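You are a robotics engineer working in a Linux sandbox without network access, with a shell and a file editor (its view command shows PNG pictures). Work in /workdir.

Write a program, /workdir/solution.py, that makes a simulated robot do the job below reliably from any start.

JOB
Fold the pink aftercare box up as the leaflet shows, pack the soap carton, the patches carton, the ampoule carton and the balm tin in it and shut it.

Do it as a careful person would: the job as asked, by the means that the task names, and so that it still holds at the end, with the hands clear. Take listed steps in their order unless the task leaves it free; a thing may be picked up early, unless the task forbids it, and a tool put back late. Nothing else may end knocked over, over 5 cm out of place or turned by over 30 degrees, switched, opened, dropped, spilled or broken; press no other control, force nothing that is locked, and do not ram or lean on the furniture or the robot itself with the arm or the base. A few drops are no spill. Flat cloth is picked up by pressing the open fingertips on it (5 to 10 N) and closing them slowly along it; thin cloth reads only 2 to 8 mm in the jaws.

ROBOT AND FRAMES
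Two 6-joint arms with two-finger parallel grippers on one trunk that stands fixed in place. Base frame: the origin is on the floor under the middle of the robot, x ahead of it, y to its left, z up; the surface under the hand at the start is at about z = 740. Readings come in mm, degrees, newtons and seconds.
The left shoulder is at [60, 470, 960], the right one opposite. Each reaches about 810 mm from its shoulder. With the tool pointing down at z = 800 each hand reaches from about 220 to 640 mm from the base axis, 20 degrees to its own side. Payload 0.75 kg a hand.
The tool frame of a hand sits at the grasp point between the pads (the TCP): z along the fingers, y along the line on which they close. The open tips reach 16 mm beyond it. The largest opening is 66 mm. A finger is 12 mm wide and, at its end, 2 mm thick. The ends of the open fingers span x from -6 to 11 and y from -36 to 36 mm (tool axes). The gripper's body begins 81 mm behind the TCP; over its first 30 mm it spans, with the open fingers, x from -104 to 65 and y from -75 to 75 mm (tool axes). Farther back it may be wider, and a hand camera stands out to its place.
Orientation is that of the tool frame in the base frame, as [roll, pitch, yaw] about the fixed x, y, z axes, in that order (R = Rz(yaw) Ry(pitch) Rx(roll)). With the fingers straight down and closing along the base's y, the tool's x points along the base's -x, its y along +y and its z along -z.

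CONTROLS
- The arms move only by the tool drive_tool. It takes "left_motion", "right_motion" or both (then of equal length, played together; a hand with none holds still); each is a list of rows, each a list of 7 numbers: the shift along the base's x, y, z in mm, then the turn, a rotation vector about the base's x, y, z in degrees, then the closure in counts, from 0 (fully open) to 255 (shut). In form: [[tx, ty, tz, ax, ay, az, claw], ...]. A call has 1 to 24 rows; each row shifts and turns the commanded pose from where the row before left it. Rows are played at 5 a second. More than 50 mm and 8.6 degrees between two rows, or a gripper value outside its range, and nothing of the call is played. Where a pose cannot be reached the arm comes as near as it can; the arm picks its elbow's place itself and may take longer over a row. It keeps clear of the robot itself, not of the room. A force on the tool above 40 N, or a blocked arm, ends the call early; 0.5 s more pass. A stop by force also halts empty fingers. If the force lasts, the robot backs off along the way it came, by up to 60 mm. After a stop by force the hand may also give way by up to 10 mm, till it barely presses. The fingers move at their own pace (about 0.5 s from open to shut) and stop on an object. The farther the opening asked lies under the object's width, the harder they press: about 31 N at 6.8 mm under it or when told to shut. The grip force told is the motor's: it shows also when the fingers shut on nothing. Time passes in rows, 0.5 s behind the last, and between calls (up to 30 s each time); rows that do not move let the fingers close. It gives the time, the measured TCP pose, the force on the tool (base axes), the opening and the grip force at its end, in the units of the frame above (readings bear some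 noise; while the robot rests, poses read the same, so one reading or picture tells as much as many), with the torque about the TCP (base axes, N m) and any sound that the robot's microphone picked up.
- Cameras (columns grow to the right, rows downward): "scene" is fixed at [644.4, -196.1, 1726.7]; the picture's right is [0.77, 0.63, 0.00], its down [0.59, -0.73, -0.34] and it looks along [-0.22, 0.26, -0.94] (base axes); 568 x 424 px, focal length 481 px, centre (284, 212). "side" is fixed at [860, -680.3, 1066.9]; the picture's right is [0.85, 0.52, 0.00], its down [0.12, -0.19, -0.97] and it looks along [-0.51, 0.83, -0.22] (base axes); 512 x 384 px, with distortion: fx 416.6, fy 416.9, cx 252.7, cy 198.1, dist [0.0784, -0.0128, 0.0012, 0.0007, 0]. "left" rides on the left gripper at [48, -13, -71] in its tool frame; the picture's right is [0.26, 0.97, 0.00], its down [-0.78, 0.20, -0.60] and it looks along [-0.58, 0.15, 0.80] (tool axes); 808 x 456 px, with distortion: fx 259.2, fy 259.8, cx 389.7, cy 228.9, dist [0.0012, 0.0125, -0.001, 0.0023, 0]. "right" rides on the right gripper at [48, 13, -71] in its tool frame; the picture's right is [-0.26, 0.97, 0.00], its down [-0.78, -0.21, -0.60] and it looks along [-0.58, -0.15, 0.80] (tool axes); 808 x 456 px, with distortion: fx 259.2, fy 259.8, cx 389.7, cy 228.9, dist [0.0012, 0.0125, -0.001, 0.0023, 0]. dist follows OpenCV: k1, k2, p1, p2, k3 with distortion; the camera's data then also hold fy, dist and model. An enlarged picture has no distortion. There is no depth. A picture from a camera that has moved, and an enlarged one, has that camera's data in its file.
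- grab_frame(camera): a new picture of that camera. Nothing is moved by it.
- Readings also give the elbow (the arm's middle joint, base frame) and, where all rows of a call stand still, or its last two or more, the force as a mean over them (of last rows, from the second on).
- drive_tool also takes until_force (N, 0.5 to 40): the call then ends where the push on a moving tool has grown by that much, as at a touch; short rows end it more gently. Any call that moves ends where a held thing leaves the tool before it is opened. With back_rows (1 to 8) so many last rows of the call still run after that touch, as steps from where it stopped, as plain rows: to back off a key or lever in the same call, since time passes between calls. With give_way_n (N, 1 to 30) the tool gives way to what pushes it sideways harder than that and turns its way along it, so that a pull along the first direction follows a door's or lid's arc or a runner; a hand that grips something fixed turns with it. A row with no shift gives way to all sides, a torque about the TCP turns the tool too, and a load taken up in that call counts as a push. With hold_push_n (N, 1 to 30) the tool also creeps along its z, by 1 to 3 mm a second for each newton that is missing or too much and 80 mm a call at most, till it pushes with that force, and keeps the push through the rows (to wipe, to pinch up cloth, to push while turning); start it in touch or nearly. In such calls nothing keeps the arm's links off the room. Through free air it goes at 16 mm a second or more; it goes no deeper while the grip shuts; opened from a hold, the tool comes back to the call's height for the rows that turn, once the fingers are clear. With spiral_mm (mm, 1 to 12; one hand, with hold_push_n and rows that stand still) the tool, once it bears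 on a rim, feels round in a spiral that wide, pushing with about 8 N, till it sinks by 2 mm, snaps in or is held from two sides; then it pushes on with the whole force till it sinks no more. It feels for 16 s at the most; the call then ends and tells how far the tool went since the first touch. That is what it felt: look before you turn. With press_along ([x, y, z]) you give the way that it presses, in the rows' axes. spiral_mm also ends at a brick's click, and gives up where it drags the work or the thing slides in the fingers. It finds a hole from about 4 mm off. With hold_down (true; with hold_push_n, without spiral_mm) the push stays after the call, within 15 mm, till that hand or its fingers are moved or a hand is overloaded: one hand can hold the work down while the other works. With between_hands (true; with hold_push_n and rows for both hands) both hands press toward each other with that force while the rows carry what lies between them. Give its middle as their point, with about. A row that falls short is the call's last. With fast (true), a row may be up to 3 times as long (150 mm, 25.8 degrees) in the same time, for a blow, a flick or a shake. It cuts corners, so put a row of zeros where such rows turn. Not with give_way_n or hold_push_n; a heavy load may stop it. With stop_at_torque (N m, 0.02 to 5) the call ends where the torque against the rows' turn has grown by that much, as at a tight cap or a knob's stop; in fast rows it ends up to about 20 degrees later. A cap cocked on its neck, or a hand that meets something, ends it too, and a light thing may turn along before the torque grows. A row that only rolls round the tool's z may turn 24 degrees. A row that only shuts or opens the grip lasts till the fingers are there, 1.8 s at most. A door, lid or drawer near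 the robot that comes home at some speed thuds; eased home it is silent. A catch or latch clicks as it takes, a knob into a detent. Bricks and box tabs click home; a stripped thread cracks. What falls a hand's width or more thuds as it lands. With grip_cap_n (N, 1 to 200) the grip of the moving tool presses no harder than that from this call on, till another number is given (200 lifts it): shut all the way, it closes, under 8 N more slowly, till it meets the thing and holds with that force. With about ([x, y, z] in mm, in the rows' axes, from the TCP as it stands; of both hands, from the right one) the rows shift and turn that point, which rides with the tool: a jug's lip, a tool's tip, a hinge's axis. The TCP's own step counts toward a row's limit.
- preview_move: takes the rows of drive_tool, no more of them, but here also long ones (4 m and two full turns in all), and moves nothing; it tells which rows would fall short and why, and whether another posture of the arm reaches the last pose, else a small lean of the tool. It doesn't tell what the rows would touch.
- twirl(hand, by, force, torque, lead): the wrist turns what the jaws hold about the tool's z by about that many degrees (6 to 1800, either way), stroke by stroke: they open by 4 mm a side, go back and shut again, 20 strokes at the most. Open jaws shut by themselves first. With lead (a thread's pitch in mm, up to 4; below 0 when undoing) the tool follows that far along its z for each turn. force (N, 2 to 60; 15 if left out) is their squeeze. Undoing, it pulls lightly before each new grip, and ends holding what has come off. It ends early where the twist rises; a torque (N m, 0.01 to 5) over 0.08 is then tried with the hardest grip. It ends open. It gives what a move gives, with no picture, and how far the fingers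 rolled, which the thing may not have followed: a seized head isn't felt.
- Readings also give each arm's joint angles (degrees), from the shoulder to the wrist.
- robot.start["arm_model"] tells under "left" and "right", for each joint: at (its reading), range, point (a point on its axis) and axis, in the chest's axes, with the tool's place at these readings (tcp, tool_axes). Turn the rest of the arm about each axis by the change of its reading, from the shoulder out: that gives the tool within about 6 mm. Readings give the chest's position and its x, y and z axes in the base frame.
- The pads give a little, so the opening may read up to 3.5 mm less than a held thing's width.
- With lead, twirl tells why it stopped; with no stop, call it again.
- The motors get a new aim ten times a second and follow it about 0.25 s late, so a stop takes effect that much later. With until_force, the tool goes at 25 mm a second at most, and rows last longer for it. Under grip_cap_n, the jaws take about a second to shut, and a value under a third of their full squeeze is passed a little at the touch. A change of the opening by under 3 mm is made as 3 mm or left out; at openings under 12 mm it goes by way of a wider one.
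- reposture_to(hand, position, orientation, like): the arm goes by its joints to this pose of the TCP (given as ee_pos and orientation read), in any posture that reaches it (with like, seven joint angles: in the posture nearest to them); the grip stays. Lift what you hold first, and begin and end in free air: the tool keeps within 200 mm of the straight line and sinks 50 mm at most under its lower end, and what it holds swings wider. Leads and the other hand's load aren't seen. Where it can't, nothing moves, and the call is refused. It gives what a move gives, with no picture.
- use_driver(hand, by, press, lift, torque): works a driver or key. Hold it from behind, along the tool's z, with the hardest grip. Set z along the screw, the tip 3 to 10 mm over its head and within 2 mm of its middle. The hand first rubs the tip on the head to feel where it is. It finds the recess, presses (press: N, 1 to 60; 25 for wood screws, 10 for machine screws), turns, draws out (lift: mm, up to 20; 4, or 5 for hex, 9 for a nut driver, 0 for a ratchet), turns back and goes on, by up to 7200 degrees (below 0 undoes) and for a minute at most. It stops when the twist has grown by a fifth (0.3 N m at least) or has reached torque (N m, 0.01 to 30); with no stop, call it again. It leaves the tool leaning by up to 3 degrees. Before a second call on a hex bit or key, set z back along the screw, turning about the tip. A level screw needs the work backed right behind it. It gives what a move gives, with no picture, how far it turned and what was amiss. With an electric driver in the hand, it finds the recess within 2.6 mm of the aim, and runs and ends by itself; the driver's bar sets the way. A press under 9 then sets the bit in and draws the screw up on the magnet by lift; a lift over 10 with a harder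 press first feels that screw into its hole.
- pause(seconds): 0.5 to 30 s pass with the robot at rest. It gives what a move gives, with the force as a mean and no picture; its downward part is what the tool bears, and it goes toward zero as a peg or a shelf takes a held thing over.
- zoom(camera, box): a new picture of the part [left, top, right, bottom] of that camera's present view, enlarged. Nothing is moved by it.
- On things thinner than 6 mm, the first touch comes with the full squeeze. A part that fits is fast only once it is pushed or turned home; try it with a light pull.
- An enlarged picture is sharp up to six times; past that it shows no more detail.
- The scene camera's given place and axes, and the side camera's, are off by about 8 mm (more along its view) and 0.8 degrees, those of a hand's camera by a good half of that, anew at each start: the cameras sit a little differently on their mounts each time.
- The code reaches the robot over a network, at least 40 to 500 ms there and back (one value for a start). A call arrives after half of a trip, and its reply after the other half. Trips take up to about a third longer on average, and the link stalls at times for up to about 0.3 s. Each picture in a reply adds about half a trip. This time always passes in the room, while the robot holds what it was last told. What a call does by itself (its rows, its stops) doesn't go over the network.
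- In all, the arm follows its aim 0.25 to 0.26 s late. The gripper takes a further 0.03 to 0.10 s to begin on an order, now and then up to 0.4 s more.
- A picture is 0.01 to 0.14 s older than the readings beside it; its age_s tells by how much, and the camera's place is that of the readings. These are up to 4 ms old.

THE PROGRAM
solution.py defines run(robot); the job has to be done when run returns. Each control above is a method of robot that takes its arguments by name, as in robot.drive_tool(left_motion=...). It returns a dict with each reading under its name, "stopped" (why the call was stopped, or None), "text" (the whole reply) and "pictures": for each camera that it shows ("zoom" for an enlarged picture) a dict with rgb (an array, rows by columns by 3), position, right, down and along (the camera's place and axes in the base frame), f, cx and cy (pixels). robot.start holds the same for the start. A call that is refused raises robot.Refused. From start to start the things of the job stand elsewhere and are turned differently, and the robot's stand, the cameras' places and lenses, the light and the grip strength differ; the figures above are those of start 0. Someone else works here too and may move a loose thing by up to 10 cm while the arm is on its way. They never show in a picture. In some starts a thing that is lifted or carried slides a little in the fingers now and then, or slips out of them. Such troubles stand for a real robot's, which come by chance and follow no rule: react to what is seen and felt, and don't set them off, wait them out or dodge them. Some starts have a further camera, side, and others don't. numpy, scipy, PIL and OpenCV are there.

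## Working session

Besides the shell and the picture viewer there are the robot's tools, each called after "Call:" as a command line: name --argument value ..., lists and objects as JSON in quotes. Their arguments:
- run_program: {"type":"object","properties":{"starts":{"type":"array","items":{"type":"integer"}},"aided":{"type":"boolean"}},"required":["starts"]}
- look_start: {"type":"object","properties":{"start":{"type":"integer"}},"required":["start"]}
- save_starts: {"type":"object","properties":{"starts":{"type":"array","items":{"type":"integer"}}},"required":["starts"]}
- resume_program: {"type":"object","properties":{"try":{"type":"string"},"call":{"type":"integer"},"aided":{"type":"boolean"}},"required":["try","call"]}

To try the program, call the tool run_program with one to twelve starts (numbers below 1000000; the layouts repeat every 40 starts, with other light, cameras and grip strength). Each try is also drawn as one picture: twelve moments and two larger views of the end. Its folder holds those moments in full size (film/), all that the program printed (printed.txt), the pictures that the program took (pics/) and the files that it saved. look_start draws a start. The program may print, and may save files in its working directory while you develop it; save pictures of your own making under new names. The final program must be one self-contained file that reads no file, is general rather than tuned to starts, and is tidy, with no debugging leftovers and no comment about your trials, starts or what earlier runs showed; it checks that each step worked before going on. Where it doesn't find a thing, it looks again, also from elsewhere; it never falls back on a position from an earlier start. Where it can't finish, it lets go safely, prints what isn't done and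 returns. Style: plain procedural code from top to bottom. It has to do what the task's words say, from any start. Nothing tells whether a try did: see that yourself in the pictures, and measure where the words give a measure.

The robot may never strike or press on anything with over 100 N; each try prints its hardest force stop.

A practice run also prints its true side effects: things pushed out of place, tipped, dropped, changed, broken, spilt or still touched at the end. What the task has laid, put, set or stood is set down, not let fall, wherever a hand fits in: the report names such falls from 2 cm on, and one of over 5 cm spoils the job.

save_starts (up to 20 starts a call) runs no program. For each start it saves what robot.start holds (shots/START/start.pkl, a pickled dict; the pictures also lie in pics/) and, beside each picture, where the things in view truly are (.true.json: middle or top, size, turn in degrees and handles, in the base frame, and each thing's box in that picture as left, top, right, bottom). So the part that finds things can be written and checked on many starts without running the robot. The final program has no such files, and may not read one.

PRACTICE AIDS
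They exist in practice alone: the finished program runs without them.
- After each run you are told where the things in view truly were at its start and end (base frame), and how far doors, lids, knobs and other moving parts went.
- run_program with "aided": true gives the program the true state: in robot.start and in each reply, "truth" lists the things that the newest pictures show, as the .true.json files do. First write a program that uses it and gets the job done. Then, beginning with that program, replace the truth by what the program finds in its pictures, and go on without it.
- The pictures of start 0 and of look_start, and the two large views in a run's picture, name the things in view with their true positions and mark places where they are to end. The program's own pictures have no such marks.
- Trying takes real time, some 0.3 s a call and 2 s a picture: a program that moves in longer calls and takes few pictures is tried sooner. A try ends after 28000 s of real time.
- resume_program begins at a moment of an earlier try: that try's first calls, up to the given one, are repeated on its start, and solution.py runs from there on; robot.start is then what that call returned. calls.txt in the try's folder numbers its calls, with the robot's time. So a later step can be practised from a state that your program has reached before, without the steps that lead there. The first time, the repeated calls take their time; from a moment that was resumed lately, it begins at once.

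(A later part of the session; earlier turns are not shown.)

View /tmp/blank.png

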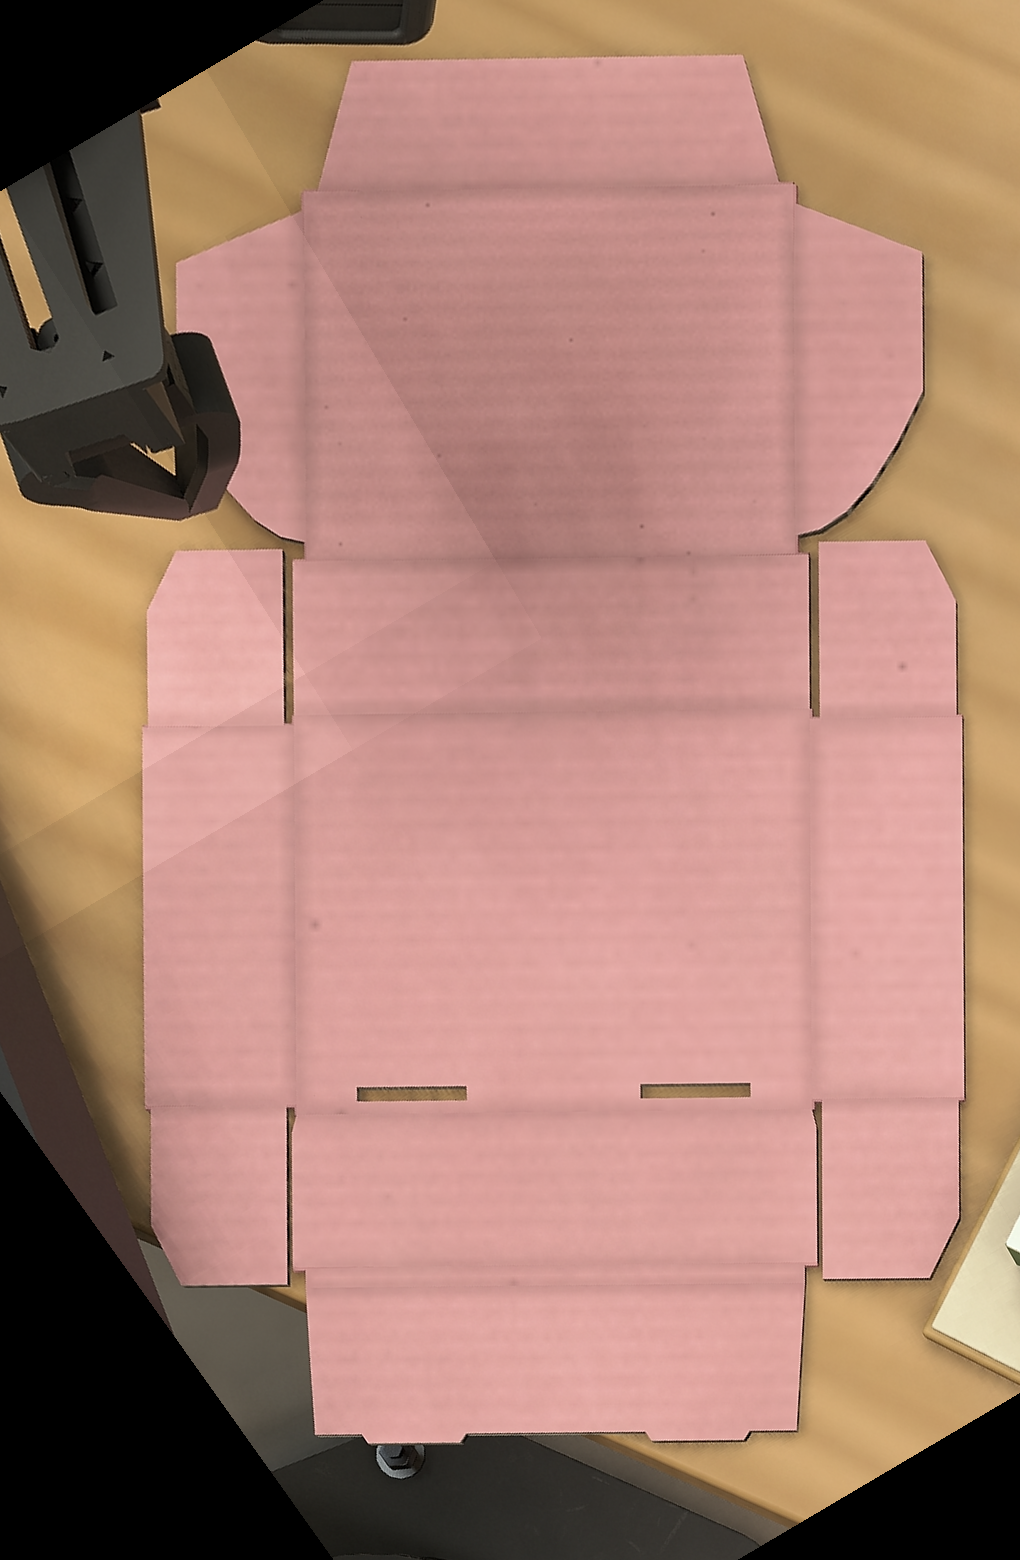

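View /tmp/a.png

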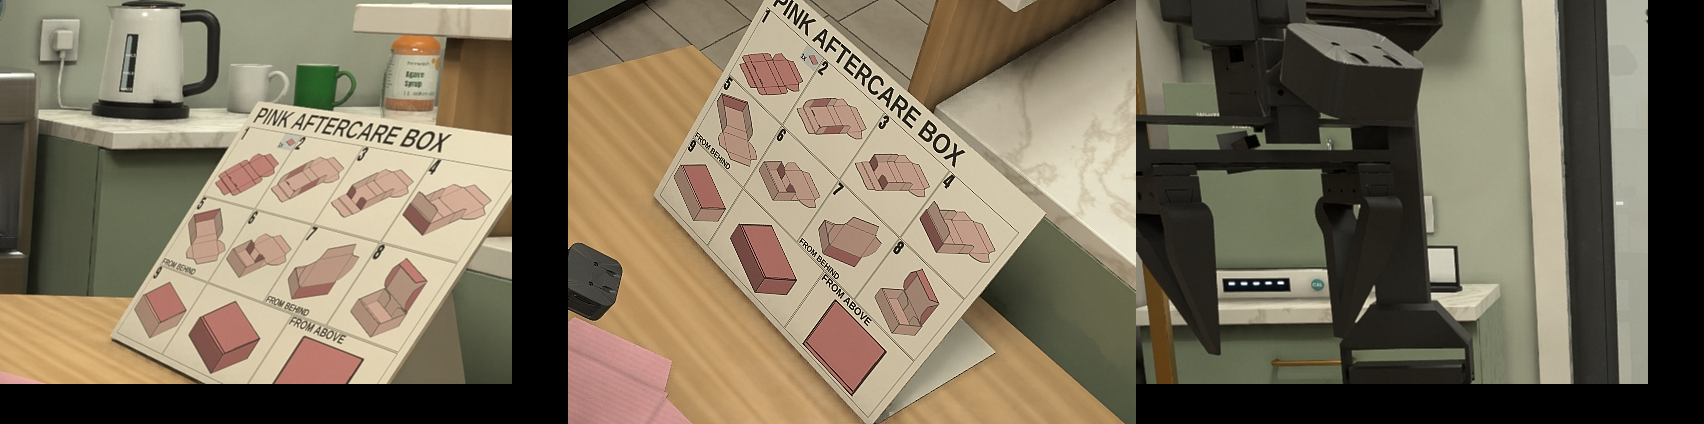

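```bash
cd /workdir; cat > solution.py <<'E'
import numpy as np, time
def run(robot):
    t=time.time()
    def show(r,n):
        print('==',n,round(time.time()-t,1),list(r['pictures']),r['stopped'],r['clock'],r['left_ee_pos'],r['left_orientation'],r['left_wrist_force'],r['left_gripper_width'])
    show(robot.start,'start')
    r=robot.drive_tool(left_motion=[[10,0,-20,0,0,0,0]]*5); show(r,'a'); print(r['text']); print(r.keys())
    r=robot.drive_tool(left_motion=[[0,0,0,0,0,0,0]]*1); show(r,'b')
    r=robot.drive_tool(left_motion=[[0,0,0,0,0,0,0]]*1); show(r,'b')
    for i in range(5):
        r=robot.drive_tool(left_motion=[[2,0,0,0,0,0,0]]*1); show(r,'x+2')
    for i in range(5):
        r=robot.drive_tool(left_motion=[[0,2,0,0,0,0,128]]*1); show(r,'y+2')
    for i in range(5):
        r=robot.drive_tool(left_motion=[[0,0,2,0,0,0,200]]*1); show(r,'z+2')
    for i in range(5):
        r=robot.drive_tool(left_motion=[[0,0,-2,0,0,0,255]]*1); show(r,'z-2')
    r=robot.preview_move(right_motion=[[0,400,-200,0,0,0,0]]); print(r)
    r=robot.pause(seconds=1); show(r,'pause')
    r=robot.drive_tool(left_motion=[[0,0,-15,0,0,0,255]]*24,until_force=10); show(r,'down');print(r['text'])
    r=robot.drive_tool(left_motion=[[0,0,0,0,0,0,255]]*3); show(r,'b')
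    r=robot.drive_tool(left_motion=[[0,0,10,0,0,0,255]]*3); show(r,'b')
E
```

```text
(no output)
```

Call:
run_program --starts '[5]'

```text
start 5: the program ran to its end; ended at 32 s after 28 calls; force stops 0; side effects: none; picture: runs/005_start5/film.png
truly, at the start (base frame, mm): pink aftercare box middle [338.0, 89.0, 741.0], turned -21.0 degrees; soap carton middle [477.0, -87.0, 758.0], turned -48.0 degrees; pink aftercare box inside top [339.0, 91.0, 743.0], turned -21.0 degrees; patches carton middle [626.0, -88.0, 757.0], turned -48.0 degrees; ampoule carton middle [559.0, -13.0, 757.0], turned -48.0 degrees; balm tin middle [544.0, -161.0, 757.0], turned -48.0 degrees; pink aftercare box back wall middle [371.0, 176.0, 741.0], turned to -0.0 degrees (shut 90.0, open 0.0); pink aftercare box front wall middle [306.0, 3.0, 741.0], turned to -0.0 degrees (shut 90.0, open 0.0); pink aftercare box left side middle [233.0, 129.0, 741.0], turned to -0.0 degrees (shut 90.0, open 0.0); pink aftercare box right side middle [443.0, 50.0, 741.0], turned to -0.0 degrees (shut 90.0, open 0.0); pink aftercare box left back ear middle [266.0, 215.0, 741.0], turned to 0.0 degrees (shut 90.0, open 0.0); pink aftercare box wall top middle [295.0, -24.0, 741.0], turned to -0.0 degrees (shut 90.0, open 0.0); pink aftercare box right back ear middle [475.0, 136.0, 741.0], turned to 0.0 degrees (shut 90.0, open 0.0); pink aftercare box left front ear middle [201.0, 42.0, 741.0], turned to -0.0 degrees (shut 90.0, open 0.0); pink aftercare box right front ear middle [410.0, -37.0, 741.0], turned to -0.0 degrees (shut 90.0, open 0.0); pink aftercare box inner wall middle [285.0, -51.0, 741.0], turned to -0.0 degrees (shut 90.0, open 0.0)
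truly, at the end (base frame, mm): pink aftercare box middle [338.0, 90.0, 741.0], turned -21.0 degrees; soap carton middle [477.0, -87.0, 758.0], turned -48.0 degrees; pink aftercare box inside top [339.0, 91.0, 743.0], turned -21.0 degrees; patches carton middle [626.0, -88.0, 757.0], turned -48.0 degrees; ampoule carton middle [559.0, -13.0, 757.0], turned -48.0 degrees; balm tin middle [544.0, -161.0, 757.0], turned -48.0 degrees; pink aftercare box back wall middle [371.0, 176.0, 742.0], turned to 0.0 degrees (shut 90.0, open 0.0); pink aftercare box right side middle [443.0, 50.0, 742.0], turned to 0.0 degrees (shut 90.0, open 0.0); pink aftercare box right back ear middle [475.0, 136.0, 742.0], turned to 0.0 degrees (shut 90.0, open 0.0); pink aftercare box lid middle [401.0, 257.0, 742.0], turned to -0.0 degrees (shut 90.0, open 0.0); pink aftercare box front wall middle [306.0, 3.0, 742.0], turned to 0.0 degrees (shut 90.0, open 0.0); pink aftercare box right lid wing middle [497.0, 224.0, 742.0], turned to 0.0 degrees (shut 90.0, open 0.0); pink aftercare box right front ear middle [410.0, -36.0, 742.0], turned to 0.0 degrees (shut 90.0, open 0.0); pink aftercare box left side middle [233.0, 129.0, 742.0], turned to 0.0 degrees (shut 90.0, open 0.0); pink aftercare box left back ear middle [266.0, 215.0, 742.0], turned to 0.0 degrees (shut 90.0, open 0.0); pink aftercare box wall top middle [295.0, -24.0, 742.0], turned to -0.0 degrees (shut 90.0, open 0.0)
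truly, parts that move: pink aftercare box back wall turns from 90 (shut) to 0 (open) degrees: -0 at the start, -0 to -0 on the way, 0 at the end; pink aftercare box front wall turns from 90 (shut) to 0 (open) degrees: -0 at the start, -0 to -0 on the way, 0 at the end; pink aftercare box left side turns from 90 (shut) to 0 (open) degrees: -0 at the start, -0 to -0 on the way, 0 at the end; pink aftercare box right side turns from 90 (shut) to 0 (open) degrees: -0 at the start, -0 to -0 on the way, 0 at the end; pink aftercare box left back ear turns from 90 (shut) to 0 (open) degrees: 0 at the start, 0 to 0 on the way, 0 at the end; pink aftercare box wall top turns from 90 (shut) to 0 (open) degrees: -0 at the start, -0 to -0 on the way, -0 at the end; pink aftercare box right back ear turns from 90 (shut) to 0 (open) degrees: 0 at the start, 0 to 0 on the way, 0 at the end; pink aftercare box left front ear turns from 90 (shut) to 0 (open) degrees: -0 at the start, -0 to -0 on the way, -0 at the end
12.6, 939.7] [178.4, -1.3, 179.9] [6.5, -8.5, 0.5] 33.0
== z+2 11.1 [] None 12.0 [394.9, 113.6, 939.8] [178.1, -1.6, -180.0] [3.4, -4.1, -0.4] 13.9
== z+2 11.8 [] None 12.8 [394.2, 114.4, 940.1] [177.9, -1.8, -180.0] [2.5, -3.0, -3.2] 13.9
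== z+2 12.5 [] None 13.6 [393.4, 115.6, 940.0] [177.6, -2.1, -180.0] [-0.6, -0.7, -4.1] 13.9
== z+2 13.1 [] None 14.3 [393.4, 115.6, 941.9] [177.6, -2.1, -180.0] [-1.5, 0.1, -4.5] 13.9
== z+2 13.7 [] None 15.1 [393.6, 115.4, 943.8] [177.6, -2.1, -180.0] [-0.8, 0.6, -3.6] 13.9
== z-2 14.7 [] None 16.4 [394.1, 114.7, 944.3] [177.9, -1.9, 179.7] [3.1, -3.9, -2.2] 0.0
== z-2 15.5 [] None 17.1 [394.8, 114.1, 944.4] [178.1, -1.7, 179.6] [3.6, -4.0, -0.5] 0.0
== z-2 16.2 [] None 17.9 [395.7, 113.2, 944.2] [178.3, -1.5, 179.6] [4.8, -7.1, 0.8] 0.0
== z-2 16.9 [] None 18.7 [395.6, 113.3, 942.2] [178.3, -1.4, 179.6] [6.6, -7.1, 0.9] 0.0
== z-2 17.5 [] None 19.4 [395.7, 113.2, 941.5] [178.4, -1.3, 179.6] [6.5, -7.2, 0.7] 0.0
{'stopped': None, 'text': 'every row is in reach', 'every row is in reach': '', 'pictures': {}}
== pause 18.8 [] None 21.1 [395.6, 113.3, 941.1] [178.4, -1.4, 179.6] [5.4, -6.5, 1.0] 0.0
== down 27.4 [] stopped in row 14 (left hand): the force on the tool changed by as much as was asked; the commanded pose now lies on the row's line, as far along as the tool got 30.0 [395.5, 113.7, 758.3] [179.3, -0.4, 179.5] [-1.3, 2.2, 1.0] 0.0
clock: 30.0
left_ee_pos: [395.5, 113.7, 758.3]
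left_orientation: [179.3, -0.4, 179.5]
left_wrist_force: [-1.3, 2.2, 1.0]
left_ft_torque: [-0.09, -0.02, -0.09]
left_gripper_width: 0.0
left_grip_force: 19.9
left_joint angles: [46.8, 43.7, 0.0, 82.6, -0.2, 54.4, 46.4]
left_elbow: [231.0, 287.8, 1136.2]
right_ee_pos: [319.7, -724.0, 1054.9]
right_orientation: [179.0, -1.3, 179.8]
right_wrist_force: [-1.1, 1.2, -1.2]
right_ft_torque: [-0.03, -0.09, 0.0]
right_gripper_width: 66.0
right_grip_force: 0.1
right_joint angles: [-44.3, 1.8, 0.0, 88.8, -0.2, 91.0, -44.0]
right_elbow: [109.0, -517.9, 1258.0]
left joints allow a turn about the tool's z of: [220.0, -130.0]
chest position: [-0.0, -0.0, 960.0]
chest axes: [[1.0, 0.0, 0.0], [0.0, 1.0, 0.0], [0.0, 0.0, 1.0]]
stopped in row 14 (left hand): the force on the tool changed by as much as was asked; the commanded pose now lies on the row's line, as far along as the tool got
== b 29.6 [] None 31.2 [395.5, 113.8, 758.3] [179.3, -0.3, 179.5] [-3.2, 2.0, 1.6] 0.0
== b 31.3 [] None 32.3 [392.5, 116.8, 779.0] [178.4, -1.1, 179.5] [1.4, -0.9, -3.4] 0.0
```

```bash
cd /workdir; d=$(ls -d runs/* | tail -1); cat $d/printed.txt; ls $d/pics
```

```text
== start 0.0 ['scene', 'right', 'left', 'side'] None 0.0 [337.4, 103.4, 1046.2] [178.8, -0.9, 179.7] [-0.7, 0.5, 0.1] 66.0
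== a 1.5 [] None 1.6 [386.0, 104.5, 952.6] [179.7, -0.5, 179.9] [0.4, -0.5, 2.4] 66.0
clock: 1.6
left_ee_pos: [386.0, 104.5, 952.6]
left_orientation: [179.7, -0.5, 179.9]
left_wrist_force: [0.4, -0.5, 2.4]
left_ft_torque: [0.06, 0.01, 0.09]
left_gripper_width: 66.0
left_grip_force: 0.1
left_joint angles: [48.2, 28.4, 0.0, 69.9, 0.2, 82.3, 48.0]
left_elbow: [190.0, 324.9, 1196.1]
right_ee_pos: [319.7, -724.0, 1054.9]
right_orientation: [179.0, -1.3, 179.8]
right_wrist_force: [-2.1, 0.2, -1.1]
right_ft_torque: [-0.04, -0.11, 0.07]
right_gripper_width: 66.0
right_grip_force: 0.1
right_joint angles: [-44.3, 1.8, 0.0, 88.8, -0.2, 91.0, -44.0]
right_elbow: [109.0, -517.9, 1258.0]
left joints allow a turn about the tool's z of: [220.0, -120.0]
chest position: [-0.0, -0.0, 960.0]
chest axes: [[1.0, 0.0, 0.0], [0.0, 1.0, 0.0], [0.0, 0.0, 1.0]]
dict_keys(['stopped', 'text', 'clock', 'left_ee_pos', 'left_orientation', 'left_wrist_force', 'left_ft_torque', 'left_gripper_width', 'left_grip_force', 'left_joint angles', 'left_elbow', 'right_ee_pos', 'right_orientation', 'right_wrist_force', 'right_ft_torque', 'right_gripper_width', 'right_grip_force', 'right_joint angles', 'right_elbow', "left joints allow a turn about the tool's z of", 'chest position', 'chest axes', 'pictures'])
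== b 2.2 [] None 2.3 [386.5, 104.3, 952.0] [179.7, -0.4, 179.8] [0.5, -1.2, 3.0] 66.0
== b 2.9 [] None 3.1 [386.5, 104.3, 952.0] [179.7, -0.4, 179.8] [1.0, -1.8, 1.5] 66.0
== x+2 3.7 [] None 3.9 [386.0, 104.6, 948.3] [179.3, -0.8, 179.9] [-4.4, 4.2, -0.7] 66.0
== x+2 4.4 [] None 4.7 [386.8, 105.6, 946.4] [179.0, -1.0, 179.8] [-6.4, 7.8, -2.1] 66.0
== x+2 5.1 [] None 5.4 [387.9, 105.9, 946.4] [179.0, -1.1, 179.8] [-6.2, 7.3, -1.3] 66.0
== x+2 5.9 [] None 6.2 [390.3, 105.0, 945.7] [179.0, -1.1, 179.8] [-7.2, 7.1, -2.9] 66.0
== x+2 6.6 [] None 7.0 [392.5, 105.0, 946.2] [179.0, -1.0, 179.8] [-6.7, 7.6, -1.8] 66.0
== y+2 7.2 [] None 7.7 [393.4, 106.0, 946.4] [178.9, -0.9, 179.8] [-2.1, 1.5, -0.4] 33.0
== y+2 7.8 [] None 8.5 [395.2, 107.2, 946.2] [178.9, -0.8, 179.9] [1.4, -3.3, 1.0] 33.0
== y+2 8.5 [] None 9.2 [394.9, 108.8, 944.0] [178.8, -1.0, 179.9] [5.7, -6.6, 1.1] 33.0
== y+2 9.2 [] None 10.0 [394.6, 110.4, 941.1] [178.6, -1.2, 179.9] [7.3, -6.7, 1.1] 33.0
== y+2 9.9 [] None 10.8 [395.7, 112.6, 939.7] [178.4, -1.3, 179.9] [6.5, -8.5, 0.5] 33.0
== z+2 11.1 [] None 12.0 [394.9, 113.6, 939.8] [178.1, -1.6, -180.0] [3.4, -4.1, -0.4] 13.9
== z+2 11.8 [] None 12.8 [394.2, 114.4, 940.1] [177.9, -1.8, -180.0] [2.5, -3.0, -3.2] 13.9
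== z+2 12.5 [] None 13.6 [393.4, 115.6, 940.0] [177.6, -2.1, -180.0] [-0.6, -0.7, -4.1] 13.9
== z+2 13.1 [] None 14.3 [393.4, 115.6, 941.9] [177.6, -2.1, -180.0] [-1.5, 0.1, -4.5] 13.9
== z+2 13.7 [] None 15.1 [393.6, 115.4, 943.8] [177.6, -2.1, -180.0] [-0.8, 0.6, -3.6] 13.9
== z-2 14.7 [] None 16.4 [394.1, 114.7, 944.3] [177.9, -1.9, 179.7] [3.1, -3.9, -2.2] 0.0
== z-2 15.5 [] None 17.1 [394.8, 114.1, 944.4] [178.1, -1.7, 179.6] [3.6, -4.0, -0.5] 0.0
== z-2 16.2 [] None 17.9 [395.7, 113.2, 944.2] [178.3, -1.5, 179.6] [4.8, -7.1, 0.8] 0.0
== z-2 16.9 [] None 18.7 [395.6, 113.3, 942.2] [178.3, -1.4, 179.6] [6.6, -7.1, 0.9] 0.0
== z-2 17.5 [] None 19.4 [395.7, 113.2, 941.5] [178.4, -1.3, 179.6] [6.5, -7.2, 0.7] 0.0
{'stopped': None, 'text': 'every row is in reach', 'every row is in reach': '', 'pictures': {}}
== pause 18.8 [] None 21.1 [395.6, 113.3, 941.1] [178.4, -1.4, 179.6] [5.4, -6.5, 1.0] 0.0
== down 27.4 [] stopped in row 14 (left hand): the force on the tool changed by as much as was asked; the commanded pose now lies on the row's line, as far along as the tool got 30.0 [395.5, 113.7, 758.3] [179.3, -0.4, 179.5] [-1.3, 2.2, 1.0] 0.0
clock: 30.0
left_ee_pos: [395.5, 113.7, 758.3]
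left_orientation: [179.3, -0.4, 179.5]
left_wrist_force: [-1.3, 2.2, 1.0]
left_ft_torque: [-0.09, -0.02, -0.09]
left_gripper_width: 0.0
left_grip_force: 19.9
left_joint angles: [46.8, 43.7, 0.0, 82.6, -0.2, 54.4, 46.4]
left_elbow: [231.0, 287.8, 1136.2]
right_ee_pos: [319.7, -724.0, 1054.9]
right_orientation: [179.0, -1.3, 179.8]
right_wrist_force: [-1.1, 1.2, -1.2]
right_ft_torque: [-0.03, -0.09, 0.0]
right_gripper_width: 66.0
right_grip_force: 0.1
right_joint angles: [-44.3, 1.8, 0.0, 88.8, -0.2, 91.0, -44.0]
right_elbow: [109.0, -517.9, 1258.0]
left joints allow a turn about the tool's z of: [220.0, -130.0]
chest position: [-0.0, -0.0, 960.0]
chest axes: [[1.0, 0.0, 0.0], [0.0, 1.0, 0.0], [0.0, 0.0, 1.0]]
stopped in row 14 (left hand): the force on the tool changed by as much as was asked; the commanded pose now lies on the row's line, as far along as the tool got
== b 29.6 [] None 31.2 [395.5, 113.8, 758.3] [179.3, -0.3, 179.5] [-3.2, 2.0, 1.6] 0.0
== b 31.3 [] None 32.3 [392.5, 116.8, 779.0] [178.4, -1.1, 179.5] [1.4, -0.9, -3.4] 0.0
000_left.json
000_left.png
000_right.json
000_right.png
000_scene.json
000_scene.png
000_side.json
000_side.png
```

```bash
cd /workdir; mkdir -p src; cat > src/kin0.py <<'E'
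import numpy as np, time, pickle
from scipy.spatial.transform import Rotation as Rot
JOINTS=[0,1,3,4,5,6]
def rotv(v): return Rot.from_rotvec(v).as_matrix()
def logr(R): return Rot.from_matrix(R).as_rotvec()
def unit(v): v=np.asarray(v,float); return v/np.linalg.norm(v)
def axis_rot(a,t):
    K=np.array([[0,-a[2],a[1]],[a[2],0,-a[0]],[-a[1],a[0],0]])
    return np.eye(3)+np.sin(t)*K+(1-np.cos(t))*K@K
def make_model(start,hand):
    m=start['arm_model'][hand]; c=np.array([0,0,960.])
    U,_,Vt=np.linalg.svd(np.array(m['tool_axes']).T)
    return dict(at=np.radians(m['at'])[JOINTS],point=np.array(m['point'])[JOINTS]+c,axis=np.array([unit(m['axis'][j]) for j in JOINTS]),tcp=np.array(m['tcp'])+c,R=U@Vt,range=np.radians(m['range'])[JOINTS])
def fk(m,q,jac=False):
    R=np.eye(3);t=np.zeros(3);A=[];P=[]
    for a,p,d in zip(m['axis'],m['point'],q-m['at']):
        A.append(R@a);P.append(R@p+t)
        r=axis_rot(a,d); t=t+R@(p-r@p); R=R@r
    p=R@m['tcp']+t
    if not jac: return p,R@m['R']
    A=np.array(A);P=np.array(P)
    return p,R@m['R'],np.vstack([np.cross(A,p-P).T,A.T]),P
def ik(m,p,R,q):
    q=np.array(q,float);w=np.array([1,1,1,200,200,200.])
    for i in range(60):
        p1,R1,J,_=fk(m,q,True); e=np.r_[p-p1,logr(R@R1.T)]*w
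        if np.abs(e).max()<0.01: break
        J=J*w[:,None]; d=np.linalg.solve(J.T@J+4*np.eye(6),J.T@e)
        q=np.clip(q+d*min(1,0.4/np.abs(d).max()),m['range'][:,0],m['range'][:,1])
    return q,np.linalg.norm(e)
def read_pose(r,h): return np.array(r[h+'_ee_pos']),Rot.from_euler('xyz',r[h+'_orientation'],degrees=True).as_matrix()
def read_q(r,h): return np.radians(r[h+'_joint angles'])[JOINTS]
def tool(z,x):
    z=unit(z);x=unit(np.asarray(x,float)-z*np.dot(x,z));return np.array([x,np.cross(z,x),z]).T
E
cat > /tmp/e1.py <<'E'
def run(robot):
    log=[]; S=robot.start; M={h:make_model(S,h) for h in('left','right')}
    rng=np.random.default_rng(1)
    cmd={}
    box=[t for t in S['truth'] if t['name']=='pink aftercare box'][0]
    c=np.array(box['centre'])
    park={'left':np.array([300,400,1050.]),'right':np.array([300,-400,1050.])}
    R0=tool([0,0,-1],[-1,0,0])
    def rec(r,h,tag):
        d={k:v for k,v in r.items() if k!='pictures'}; d['cmd']={k:(v[0].copy(),v[1].copy()) for k,v in cmd.items()}; d['hand']=h; d['tag']=tag; log.append(d)
    def go(h,p,R,claw=0):
        p0,Ra=cmd[h]; dp=p-p0; dr=np.degrees(logr(R@Ra.T))
        n=int(max(np.linalg.norm(dp)/30,np.linalg.norm(dr)/7))+1
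        r=robot.drive_tool(**{h+'_motion':[list(dp/n)+list(dr/n)+[claw]]*n+[[0]*6+[claw]]})
        cmd[h]=(p,R); rec(r,h,'go'); return r
    for h in park:
        r=robot.reposture_to(hand=h,position=list(park[h]),orientation=[180,0,180]); cmd[h]=(park[h],R0); rec(r,h,'rep'); print(r['text'][-200:])
    for h in park:
        sh=np.array([60,470 if h=='left' else -470,960.])
        q=read_q(r,h); k=0
        while k<14:
            p=c+np.array([rng.uniform(-20,90),rng.uniform(-110,110),rng.uniform(90,190)])
            u=unit((p-sh)*[1,1,0])
            z=np.array([0,0,-1.])+u*rng.uniform(0 if h=='left' else 0.4,0.9)+np.r_[rng.uniform(-.35,.35,2),0]
            x=axis_rot([0,0,1],rng.uniform(-1.3,1.3))@(-u)
            R=tool(z,x); q1,e=ik(M[h],p,R,q)
            if e>0.1 or q1[4]<0.3 or q1[2]>2.6: continue
            q=q1;k+=1
            go(h,p,R)
            r=robot.grab_frame(camera=h); rec(r,h,'pic'); log[-1]['pic']=r['pictures'][h]
        go(h,park[h],R0)
    pickle.dump((S,log),open('log.pkl','wb'))
E
cat src/kin0.py /tmp/e1.py > solution.py
```

```text
(no output)
```

Call:
run_program --starts '[5,0,4]' --aided true

```text
start 5: the program crashed; ended at 44 s after 31 calls; force stops 0; side effects: none; picture: runs/006_start5/film.png
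truly, at the start (base frame, mm): pink aftercare box middle [338.0, 89.0, 741.0], turned -21.0 degrees; soap carton middle [477.0, -87.0, 758.0], turned -48.0 degrees; pink aftercare box inside top [339.0, 91.0, 743.0], turned -21.0 degrees; patches carton middle [626.0, -88.0, 757.0], turned -48.0 degrees; ampoule carton middle [559.0, -13.0, 757.0], turned -48.0 degrees; balm tin middle [544.0, -161.0, 757.0], turned -48.0 degrees; pink aftercare box back wall middle [371.0, 176.0, 741.0], turned to -0.0 degrees (shut 90.0, open 0.0); pink aftercare box front wall middle [306.0, 3.0, 741.0], turned to -0.0 degrees (shut 90.0, open 0.0); pink aftercare box left side middle [233.0, 129.0, 741.0], turned to -0.0 degrees (shut 90.0, open 0.0); pink aftercare box right side middle [443.0, 50.0, 741.0], turned to -0.0 degrees (shut 90.0, open 0.0); pink aftercare box left back ear middle [266.0, 215.0, 741.0], turned to 0.0 degrees (shut 90.0, open 0.0); pink aftercare box wall top middle [295.0, -24.0, 741.0], turned to -0.0 degrees (shut 90.0, open 0.0); pink aftercare box right back ear middle [475.0, 136.0, 741.0], turned to 0.0 degrees (shut 90.0, open 0.0); pink aftercare box left front ear middle [201.0, 42.0, 741.0], turned to -0.0 degrees (shut 90.0, open 0.0); pink aftercare box right front ear middle [410.0, -37.0, 741.0], turned to -0.0 degrees (shut 90.0, open 0.0); pink aftercare box inner wall middle [285.0, -51.0, 741.0], turned to -0.0 degrees (shut 90.0, open 0.0)
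truly, at the end (base frame, mm): pink aftercare box middle [338.0, 89.0, 741.0], turned -21.0 degrees; soap carton middle [477.0, -87.0, 758.0], turned -48.0 degrees; pink aftercare box inside top [339.0, 91.0, 743.0], turned -21.0 degrees; patches carton middle [626.0, -88.0, 757.0], turned -48.0 degrees; ampoule carton middle [559.0, -13.0, 757.0], turned -48.0 degrees; balm tin middle [544.0, -161.0, 757.0], turned -48.0 degrees; pink aftercare box left lid wing middle [308.0, 296.0, 741.0], turned to 0.0 degrees (shut 90.0, open 0.0); pink aftercare box lid flap middle [431.0, 334.0, 741.0], turned to 0.0 degrees (shut 90.0, open 0.0); pink aftercare box lid middle [402.0, 257.0, 741.0], turned to -0.0 degrees (shut 90.0, open 0.0); pink aftercare box left back ear middle [266.0, 215.0, 741.0], turned to 0.0 degrees (shut 90.0, open 0.0); pink aftercare box back wall middle [371.0, 176.0, 741.0], turned to -0.0 degrees (shut 90.0, open 0.0); pink aftercare box right lid wing middle [497.0, 224.0, 741.0], turned to 0.0 degrees (shut 90.0, open 0.0); pink aftercare box left side middle [233.0, 129.0, 741.0], turned to -0.0 degrees (shut 90.0, open 0.0); box leaflet middle [659.0, 493.0, 873.0], turned -48.0 degrees; pink aftercare box right back ear middle [475.0, 136.0, 741.0], turned to 0.0 degrees (shut 90.0, open 0.0)
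truly, parts that move: pink aftercare box back wall turns from 90 (shut) to 0 (open) degrees: -0 at the start, -0 to -0 on the way, -0 at the end; pink aftercare box front wall turns from 90 (shut) to 0 (open) degrees: -0 at the start, -0 to -0 on the way, -0 at the end; pink aftercare box left side turns from 90 (shut) to 0 (open) degrees: -0 at the start, -0 to -0 on the way, -0 at the end; pink aftercare box right side turns from 90 (shut) to 0 (open) degrees: -0 at the start, -0 to -0 on the way, -0 at the end; pink aftercare box left back ear turns from 90 (shut) to 0 (open) degrees: 0 at the start, 0 to 0 on the way, 0 at the end; pink aftercare box wall top turns from 90 (shut) to 0 (open) degrees: -0 at the start, -0 to -0 on the way, -0 at the end; pink aftercare box right back ear turns from 90 (shut) to 0 (open) degrees: 0 at the start, 0 to 0 on the way, 0 at the end; pink aftercare box left front ear turns from 90 (shut) to 0 (open) degrees: -0 at the start, -0 to -0 on the way, -0 at the end
joint angles: [-44.2, 1.8, 0.0, 88.8, -0.3, 91.0, -44.0]
right_elbow: [110.1, -517.9, 1258.0]
chest position: [-0.0, -0.0, 960.0]
chest axes: [[1.0, 0.0001, 0.0], [-0.0001, 1.0, 0.0], [0.0, 0.0, 1.0]]
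0
right_joint angles: [15.9, -19.7, 0.0, 112.9, 0.1, 87.9, 15.9]
right_elbow: [17.0, -482.1, 1262.8]
chest position: [-0.0, -0.0, 960.0]
chest axes: [[1.0, 0.0, 0.0], [0.0, 1.0, 0.0], [0.0, 0.0, 1.0]]
Traceback (most recent call last):
  File "solution.py", line 54, in run
    q=read_q(r,h); k=0
  File "solution.py", line 32, in read_q
    def read_q(r,h): return np.radians(r[h+'_joint angles'])[JOINTS]
                                       ~^^^^^^^^^^^^^^^^^^^
KeyError: 'right_joint angles'

start 0: the program crashed; ended at 47 s after 31 calls; force stops 0; side effects: none; picture: runs/006_start0/film.png
truly, at the start (base frame, mm): pink aftercare box middle [360.0, 153.0, 741.0], turned -32.0 degrees; soap carton middle [454.0, -73.0, 758.0], turned -62.0 degrees; pink aftercare box inside top [361.0, 155.0, 743.0], turned -32.0 degrees; patches carton middle [599.0, -109.0, 757.0], turned -62.0 degrees; ampoule carton middle [551.0, -21.0, 757.0], turned -62.0 degrees; balm tin middle [502.0, -161.0, 757.0], turned -62.0 degrees; pink aftercare box inner wall middle [282.0, 26.0, 741.0], turned to -0.0 degrees (shut 90.0, open 0.0); pink aftercare box right front ear middle [407.0, 16.0, 741.0], turned to -0.0 degrees (shut 90.0, open 0.0); pink aftercare box wall top middle [297.0, 50.0, 741.0], turned to -0.0 degrees (shut 90.0, open 0.0); pink aftercare box front wall middle [312.0, 75.0, 741.0], turned to -0.0 degrees (shut 90.0, open 0.0); aftercare board middle [527.0, -91.0, 744.0], turned -62.0 degrees; pink aftercare box left front ear middle [216.0, 134.0, 741.0], turned to -0.0 degrees (shut 90.0, open 0.0); pink aftercare box left side middle [265.0, 212.0, 741.0], turned to -0.0 degrees (shut 90.0, open 0.0); pink aftercare box right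 side middle [456.0, 94.0, 741.0], turned to -0.0 degrees (shut 90.0, open 0.0); pink aftercare box left back ear middle [313.0, 290.0, 741.0], turned to 0.0 degrees (shut 90.0, open 0.0); pink aftercare box back wall middle [409.0, 232.0, 741.0], turned to -0.0 degrees (shut 90.0, open 0.0)
truly, at the end (base frame, mm): pink aftercare box middle [360.0, 153.0, 741.0], turned -32.0 degrees; soap carton middle [454.0, -73.0, 758.0], turned -62.0 degrees; pink aftercare box inside top [361.0, 155.0, 743.0], turned -32.0 degrees; patches carton middle [599.0, -109.0, 757.0], turned -62.0 degrees; ampoule carton middle [551.0, -21.0, 757.0], turned -62.0 degrees; balm tin middle [502.0, -161.0, 757.0], turned -62.0 degrees; pink aftercare box left lid wing middle [370.0, 361.0, 741.0], turned to 0.0 degrees (shut 90.0, open 0.0); pink aftercare box left back ear middle [313.0, 290.0, 741.0], turned to 0.0 degrees (shut 90.0, open 0.0); pink aftercare box lid middle [455.0, 306.0, 741.0], turned to -0.0 degrees (shut 90.0, open 0.0); pink aftercare box left side middle [265.0, 212.0, 741.0], turned to -0.0 degrees (shut 90.0, open 0.0); pink aftercare box back wall middle [409.0, 232.0, 741.0], turned to -0.0 degrees (shut 90.0, open 0.0); pink aftercare box lid flap middle [498.0, 376.0, 741.0], turned to 0.0 degrees (shut 90.0, open 0.0); pink aftercare box left front ear middle [216.0, 134.0, 741.0], turned to -0.0 degrees (shut 90.0, open 0.0); pink aftercare box right lid wing middle [542.0, 255.0, 741.0], turned to 0.0 degrees (shut 90.0, open 0.0); pink aftercare box right back ear middle [504.0, 173.0, 741.0], turned to 0.0 degrees (shut 90.0, open 0.0); pink aftercare box front wall middle [312.0, 75.0, 741.0], turned to -0.0 degrees (shut 90.0, open 0.0)
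truly, parts that move: pink aftercare box inner wall turns from 90 (shut) to 0 (open) degrees: -0 at the start, -0 to -0 on the way, -0 at the end; pink aftercare box right front ear turns from 90 (shut) to 0 (open) degrees: -0 at the start, -0 to -0 on the way, -0 at the end; pink aftercare box wall top turns from 90 (shut) to 0 (open) degrees: -0 at the start, -0 to -0 on the way, -0 at the end; pink aftercare box front wall turns from 90 (shut) to 0 (open) degrees: -0 at the start, -0 to -0 on the way, -0 at the end; pink aftercare box left front ear turns from 90 (shut) to 0 (open) degrees: -0 at the start, -0 to -0 on the way, -0 at the end; pink aftercare box left side turns from 90 (shut) to 0 (open) degrees: -0 at the start, -0 to -0 on the way, -0 at the end; pink aftercare box right side turns from 90 (shut) to 0 (open) degrees: -0 at the start, -0 to -0 on the way, -0 at the end; pink aftercare box left back ear turns from 90 (shut) to 0 (open) degrees: 0 at the start, 0 to 0 on the way, 0 at the end
t_joint angles: [52.4, 18.7, 0.0, 76.4, 0.1, 86.2, 52.1]
right_elbow: [153.0, -349.0, 1225.0]
chest position: [-0.1, -0.1, 960.0]
chest axes: [[1.0, 0.0001, 0.0], [-0.0001, 1.0, 0.0], [0.0, 0.0, 1.0]]
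_joint angles: [16.5, -19.6, 0.0, 112.8, 0.0, 87.8, 16.4]
right_elbow: [16.9, -483.2, 1263.0]
chest position: [-0.1, -0.1, 960.0]
chest axes: [[1.0, -0.0001, 0.0], [0.0001, 1.0, 0.0], [0.0, 0.0, 1.0]]
Traceback (most recent call last):
  File "solution.py", line 54, in run
    q=read_q(r,h); k=0
  File "solution.py", line 32, in read_q
    def read_q(r,h): return np.radians(r[h+'_joint angles'])[JOINTS]
                                       ~^^^^^^^^^^^^^^^^^^^
KeyError: 'right_joint angles'

start 4: the program crashed; ended at 44 s after 31 calls; force stops 0; side effects: none; picture: runs/006_start4/film.png
truly, at the start (base frame, mm): pink aftercare box middle [357.0, 155.0, 741.0], turned -40.0 degrees; soap carton middle [477.0, -90.0, 758.0], turned -49.0 degrees; pink aftercare box inside top [358.0, 156.0, 743.0], turned -40.0 degrees; patches carton middle [626.0, -93.0, 757.0], turned -49.0 degrees; ampoule carton middle [560.0, -18.0, 757.0], turned -49.0 degrees; balm tin middle [543.0, -165.0, 757.0], turned -49.0 degrees; pink aftercare box right front ear middle [383.0, 12.0, 741.0], turned to -0.0 degrees (shut 90.0, open 0.0); pink aftercare box inner wall middle [260.0, 41.0, 741.0], turned to -0.0 degrees (shut 90.0, open 0.0); pink aftercare box wall top middle [278.0, 62.0, 741.0], turned to -0.0 degrees (shut 90.0, open 0.0); pink aftercare box front wall middle [297.0, 85.0, 741.0], turned to -0.0 degrees (shut 90.0, open 0.0); aftercare board middle [552.0, -92.0, 744.0], turned -49.0 degrees; pink aftercare box back wall middle [416.0, 226.0, 741.0], turned to -0.0 degrees (shut 90.0, open 0.0); pink aftercare box right side middle [442.0, 83.0, 741.0], turned to -0.0 degrees (shut 90.0, open 0.0); pink aftercare box left back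 ear middle [330.0, 297.0, 741.0], turned to 0.0 degrees (shut 90.0, open 0.0); pink aftercare box left side middle [271.0, 227.0, 741.0], turned to -0.0 degrees (shut 90.0, open 0.0); pink aftercare box lid middle [472.0, 292.0, 741.0], turned to -0.0 degrees (shut 90.0, open 0.0)
truly, at the end (base frame, mm): pink aftercare box middle [357.0, 155.0, 741.0], turned -40.0 degrees; soap carton middle [477.0, -90.0, 758.0], turned -49.0 degrees; pink aftercare box inside top [358.0, 156.0, 743.0], turned -40.0 degrees; patches carton middle [626.0, -93.0, 757.0], turned -49.0 degrees; ampoule carton middle [560.0, -18.0, 757.0], turned -49.0 degrees; balm tin middle [543.0, -165.0, 757.0], turned -49.0 degrees; pink aftercare box left lid wing middle [397.0, 360.0, 741.0], turned to 0.0 degrees (shut 90.0, open 0.0); pink aftercare box left back ear middle [330.0, 297.0, 741.0], turned to 0.0 degrees (shut 90.0, open 0.0); pink aftercare box left side middle [271.0, 227.0, 741.0], turned to -0.0 degrees (shut 90.0, open 0.0); pink aftercare box lid middle [472.0, 292.0, 741.0], turned to -0.0 degrees (shut 90.0, open 0.0); pink aftercare box back wall middle [416.0, 226.0, 741.0], turned to -0.0 degrees (shut 90.0, open 0.0); pink aftercare box lid flap middle [525.0, 355.0, 741.0], turned to 0.0 degrees (shut 90.0, open 0.0); pink aftercare box left front ear middle [211.0, 157.0, 741.0], turned to -0.0 degrees (shut 90.0, open 0.0); pink aftercare box right lid wing middle [551.0, 229.0, 741.0], turned to 0.0 degrees (shut 90.0, open 0.0); box leaflet middle [677.0, 467.0, 873.0], turned -41.0 degrees; pink aftercare box front wall middle [297.0, 85.0, 741.0], turned to -0.0 degrees (shut 90.0, open 0.0)
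truly, parts that move: pink aftercare box right front ear turns from 90 (shut) to 0 (open) degrees: -0 at the start, -0 to -0 on the way, -0 at the end; pink aftercare box inner wall turns from 90 (shut) to 0 (open) degrees: -0 at the start, -0 to -0 on the way, -0 at the end; pink aftercare box wall top turns from 90 (shut) to 0 (open) degrees: -0 at the start, -0 to -0 on the way, -0 at the end; pink aftercare box front wall turns from 90 (shut) to 0 (open) degrees: -0 at the start, -0 to -0 on the way, -0 at the end; pink aftercare box back wall turns from 90 (shut) to 0 (open) degrees: -0 at the start, -0 to -0 on the way, -0 at the end; pink aftercare box right side turns from 90 (shut) to 0 (open) degrees: -0 at the start, -0 to -0 on the way, -0 at the end; pink aftercare box left back ear turns from 90 (shut) to 0 (open) degrees: 0 at the start, 0 to 0 on the way, 0 at the end; pink aftercare box left side turns from 90 (shut) to 0 (open) degrees: -0 at the start, -0 to -0 on the way, -0 at the end
ht_joint angles: [52.8, 20.8, 0.0, 76.7, 0.2, 83.8, 52.4]
right_elbow: [158.2, -340.8, 1219.0]
chest position: [0.2, -0.1, 960.0]
chest axes: [[1.0, 0.0001, 0.0], [-0.0001, 1.0, 0.0], [0.0, 0.0, 1.0]]
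t_joint angles: [16.5, -19.6, 0.0, 112.8, 0.0, 87.7, 16.5]
right_elbow: [17.1, -483.0, 1262.9]
chest position: [0.2, -0.1, 960.0]
chest axes: [[1.0, -0.0001, 0.0], [0.0001, 1.0, 0.0], [0.0, 0.0, 1.0]]
Traceback (most recent call last):
  File "solution.py", line 54, in run
    q=read_q(r,h); k=0
  File "solution.py", line 32, in read_q
    def read_q(r,h): return np.radians(r[h+'_joint angles'])[JOINTS]
                                       ~^^^^^^^^^^^^^^^^^^^
KeyError: 'right_joint angles'
```

```bash
cd /workdir; ls runs; d=$(ls -d runs/* | tail -1); ls $d; tail -3 $d/calls.txt
```

```text
003_start4
004_start5
005_start5
006_start0
006_start4
006_start5
calls.txt
film
film.png
pics
printed.txt
solution.py
29 40.9 s drive_tool
30 40.9 s grab_frame
31 44.1 s drive_tool
```

```bash
cd /workdir; sed -i "s/q=read_q(r,h); k=0/q=ik(M[h],park[h],R0,M[h]['at'])[0]; k=0/; s/; print(r\['text'\]\[-200:\])//" /tmp/e1.py; cat src/kin0.py /tmp/e1.py > solution.py
```

```text
(no output)
```

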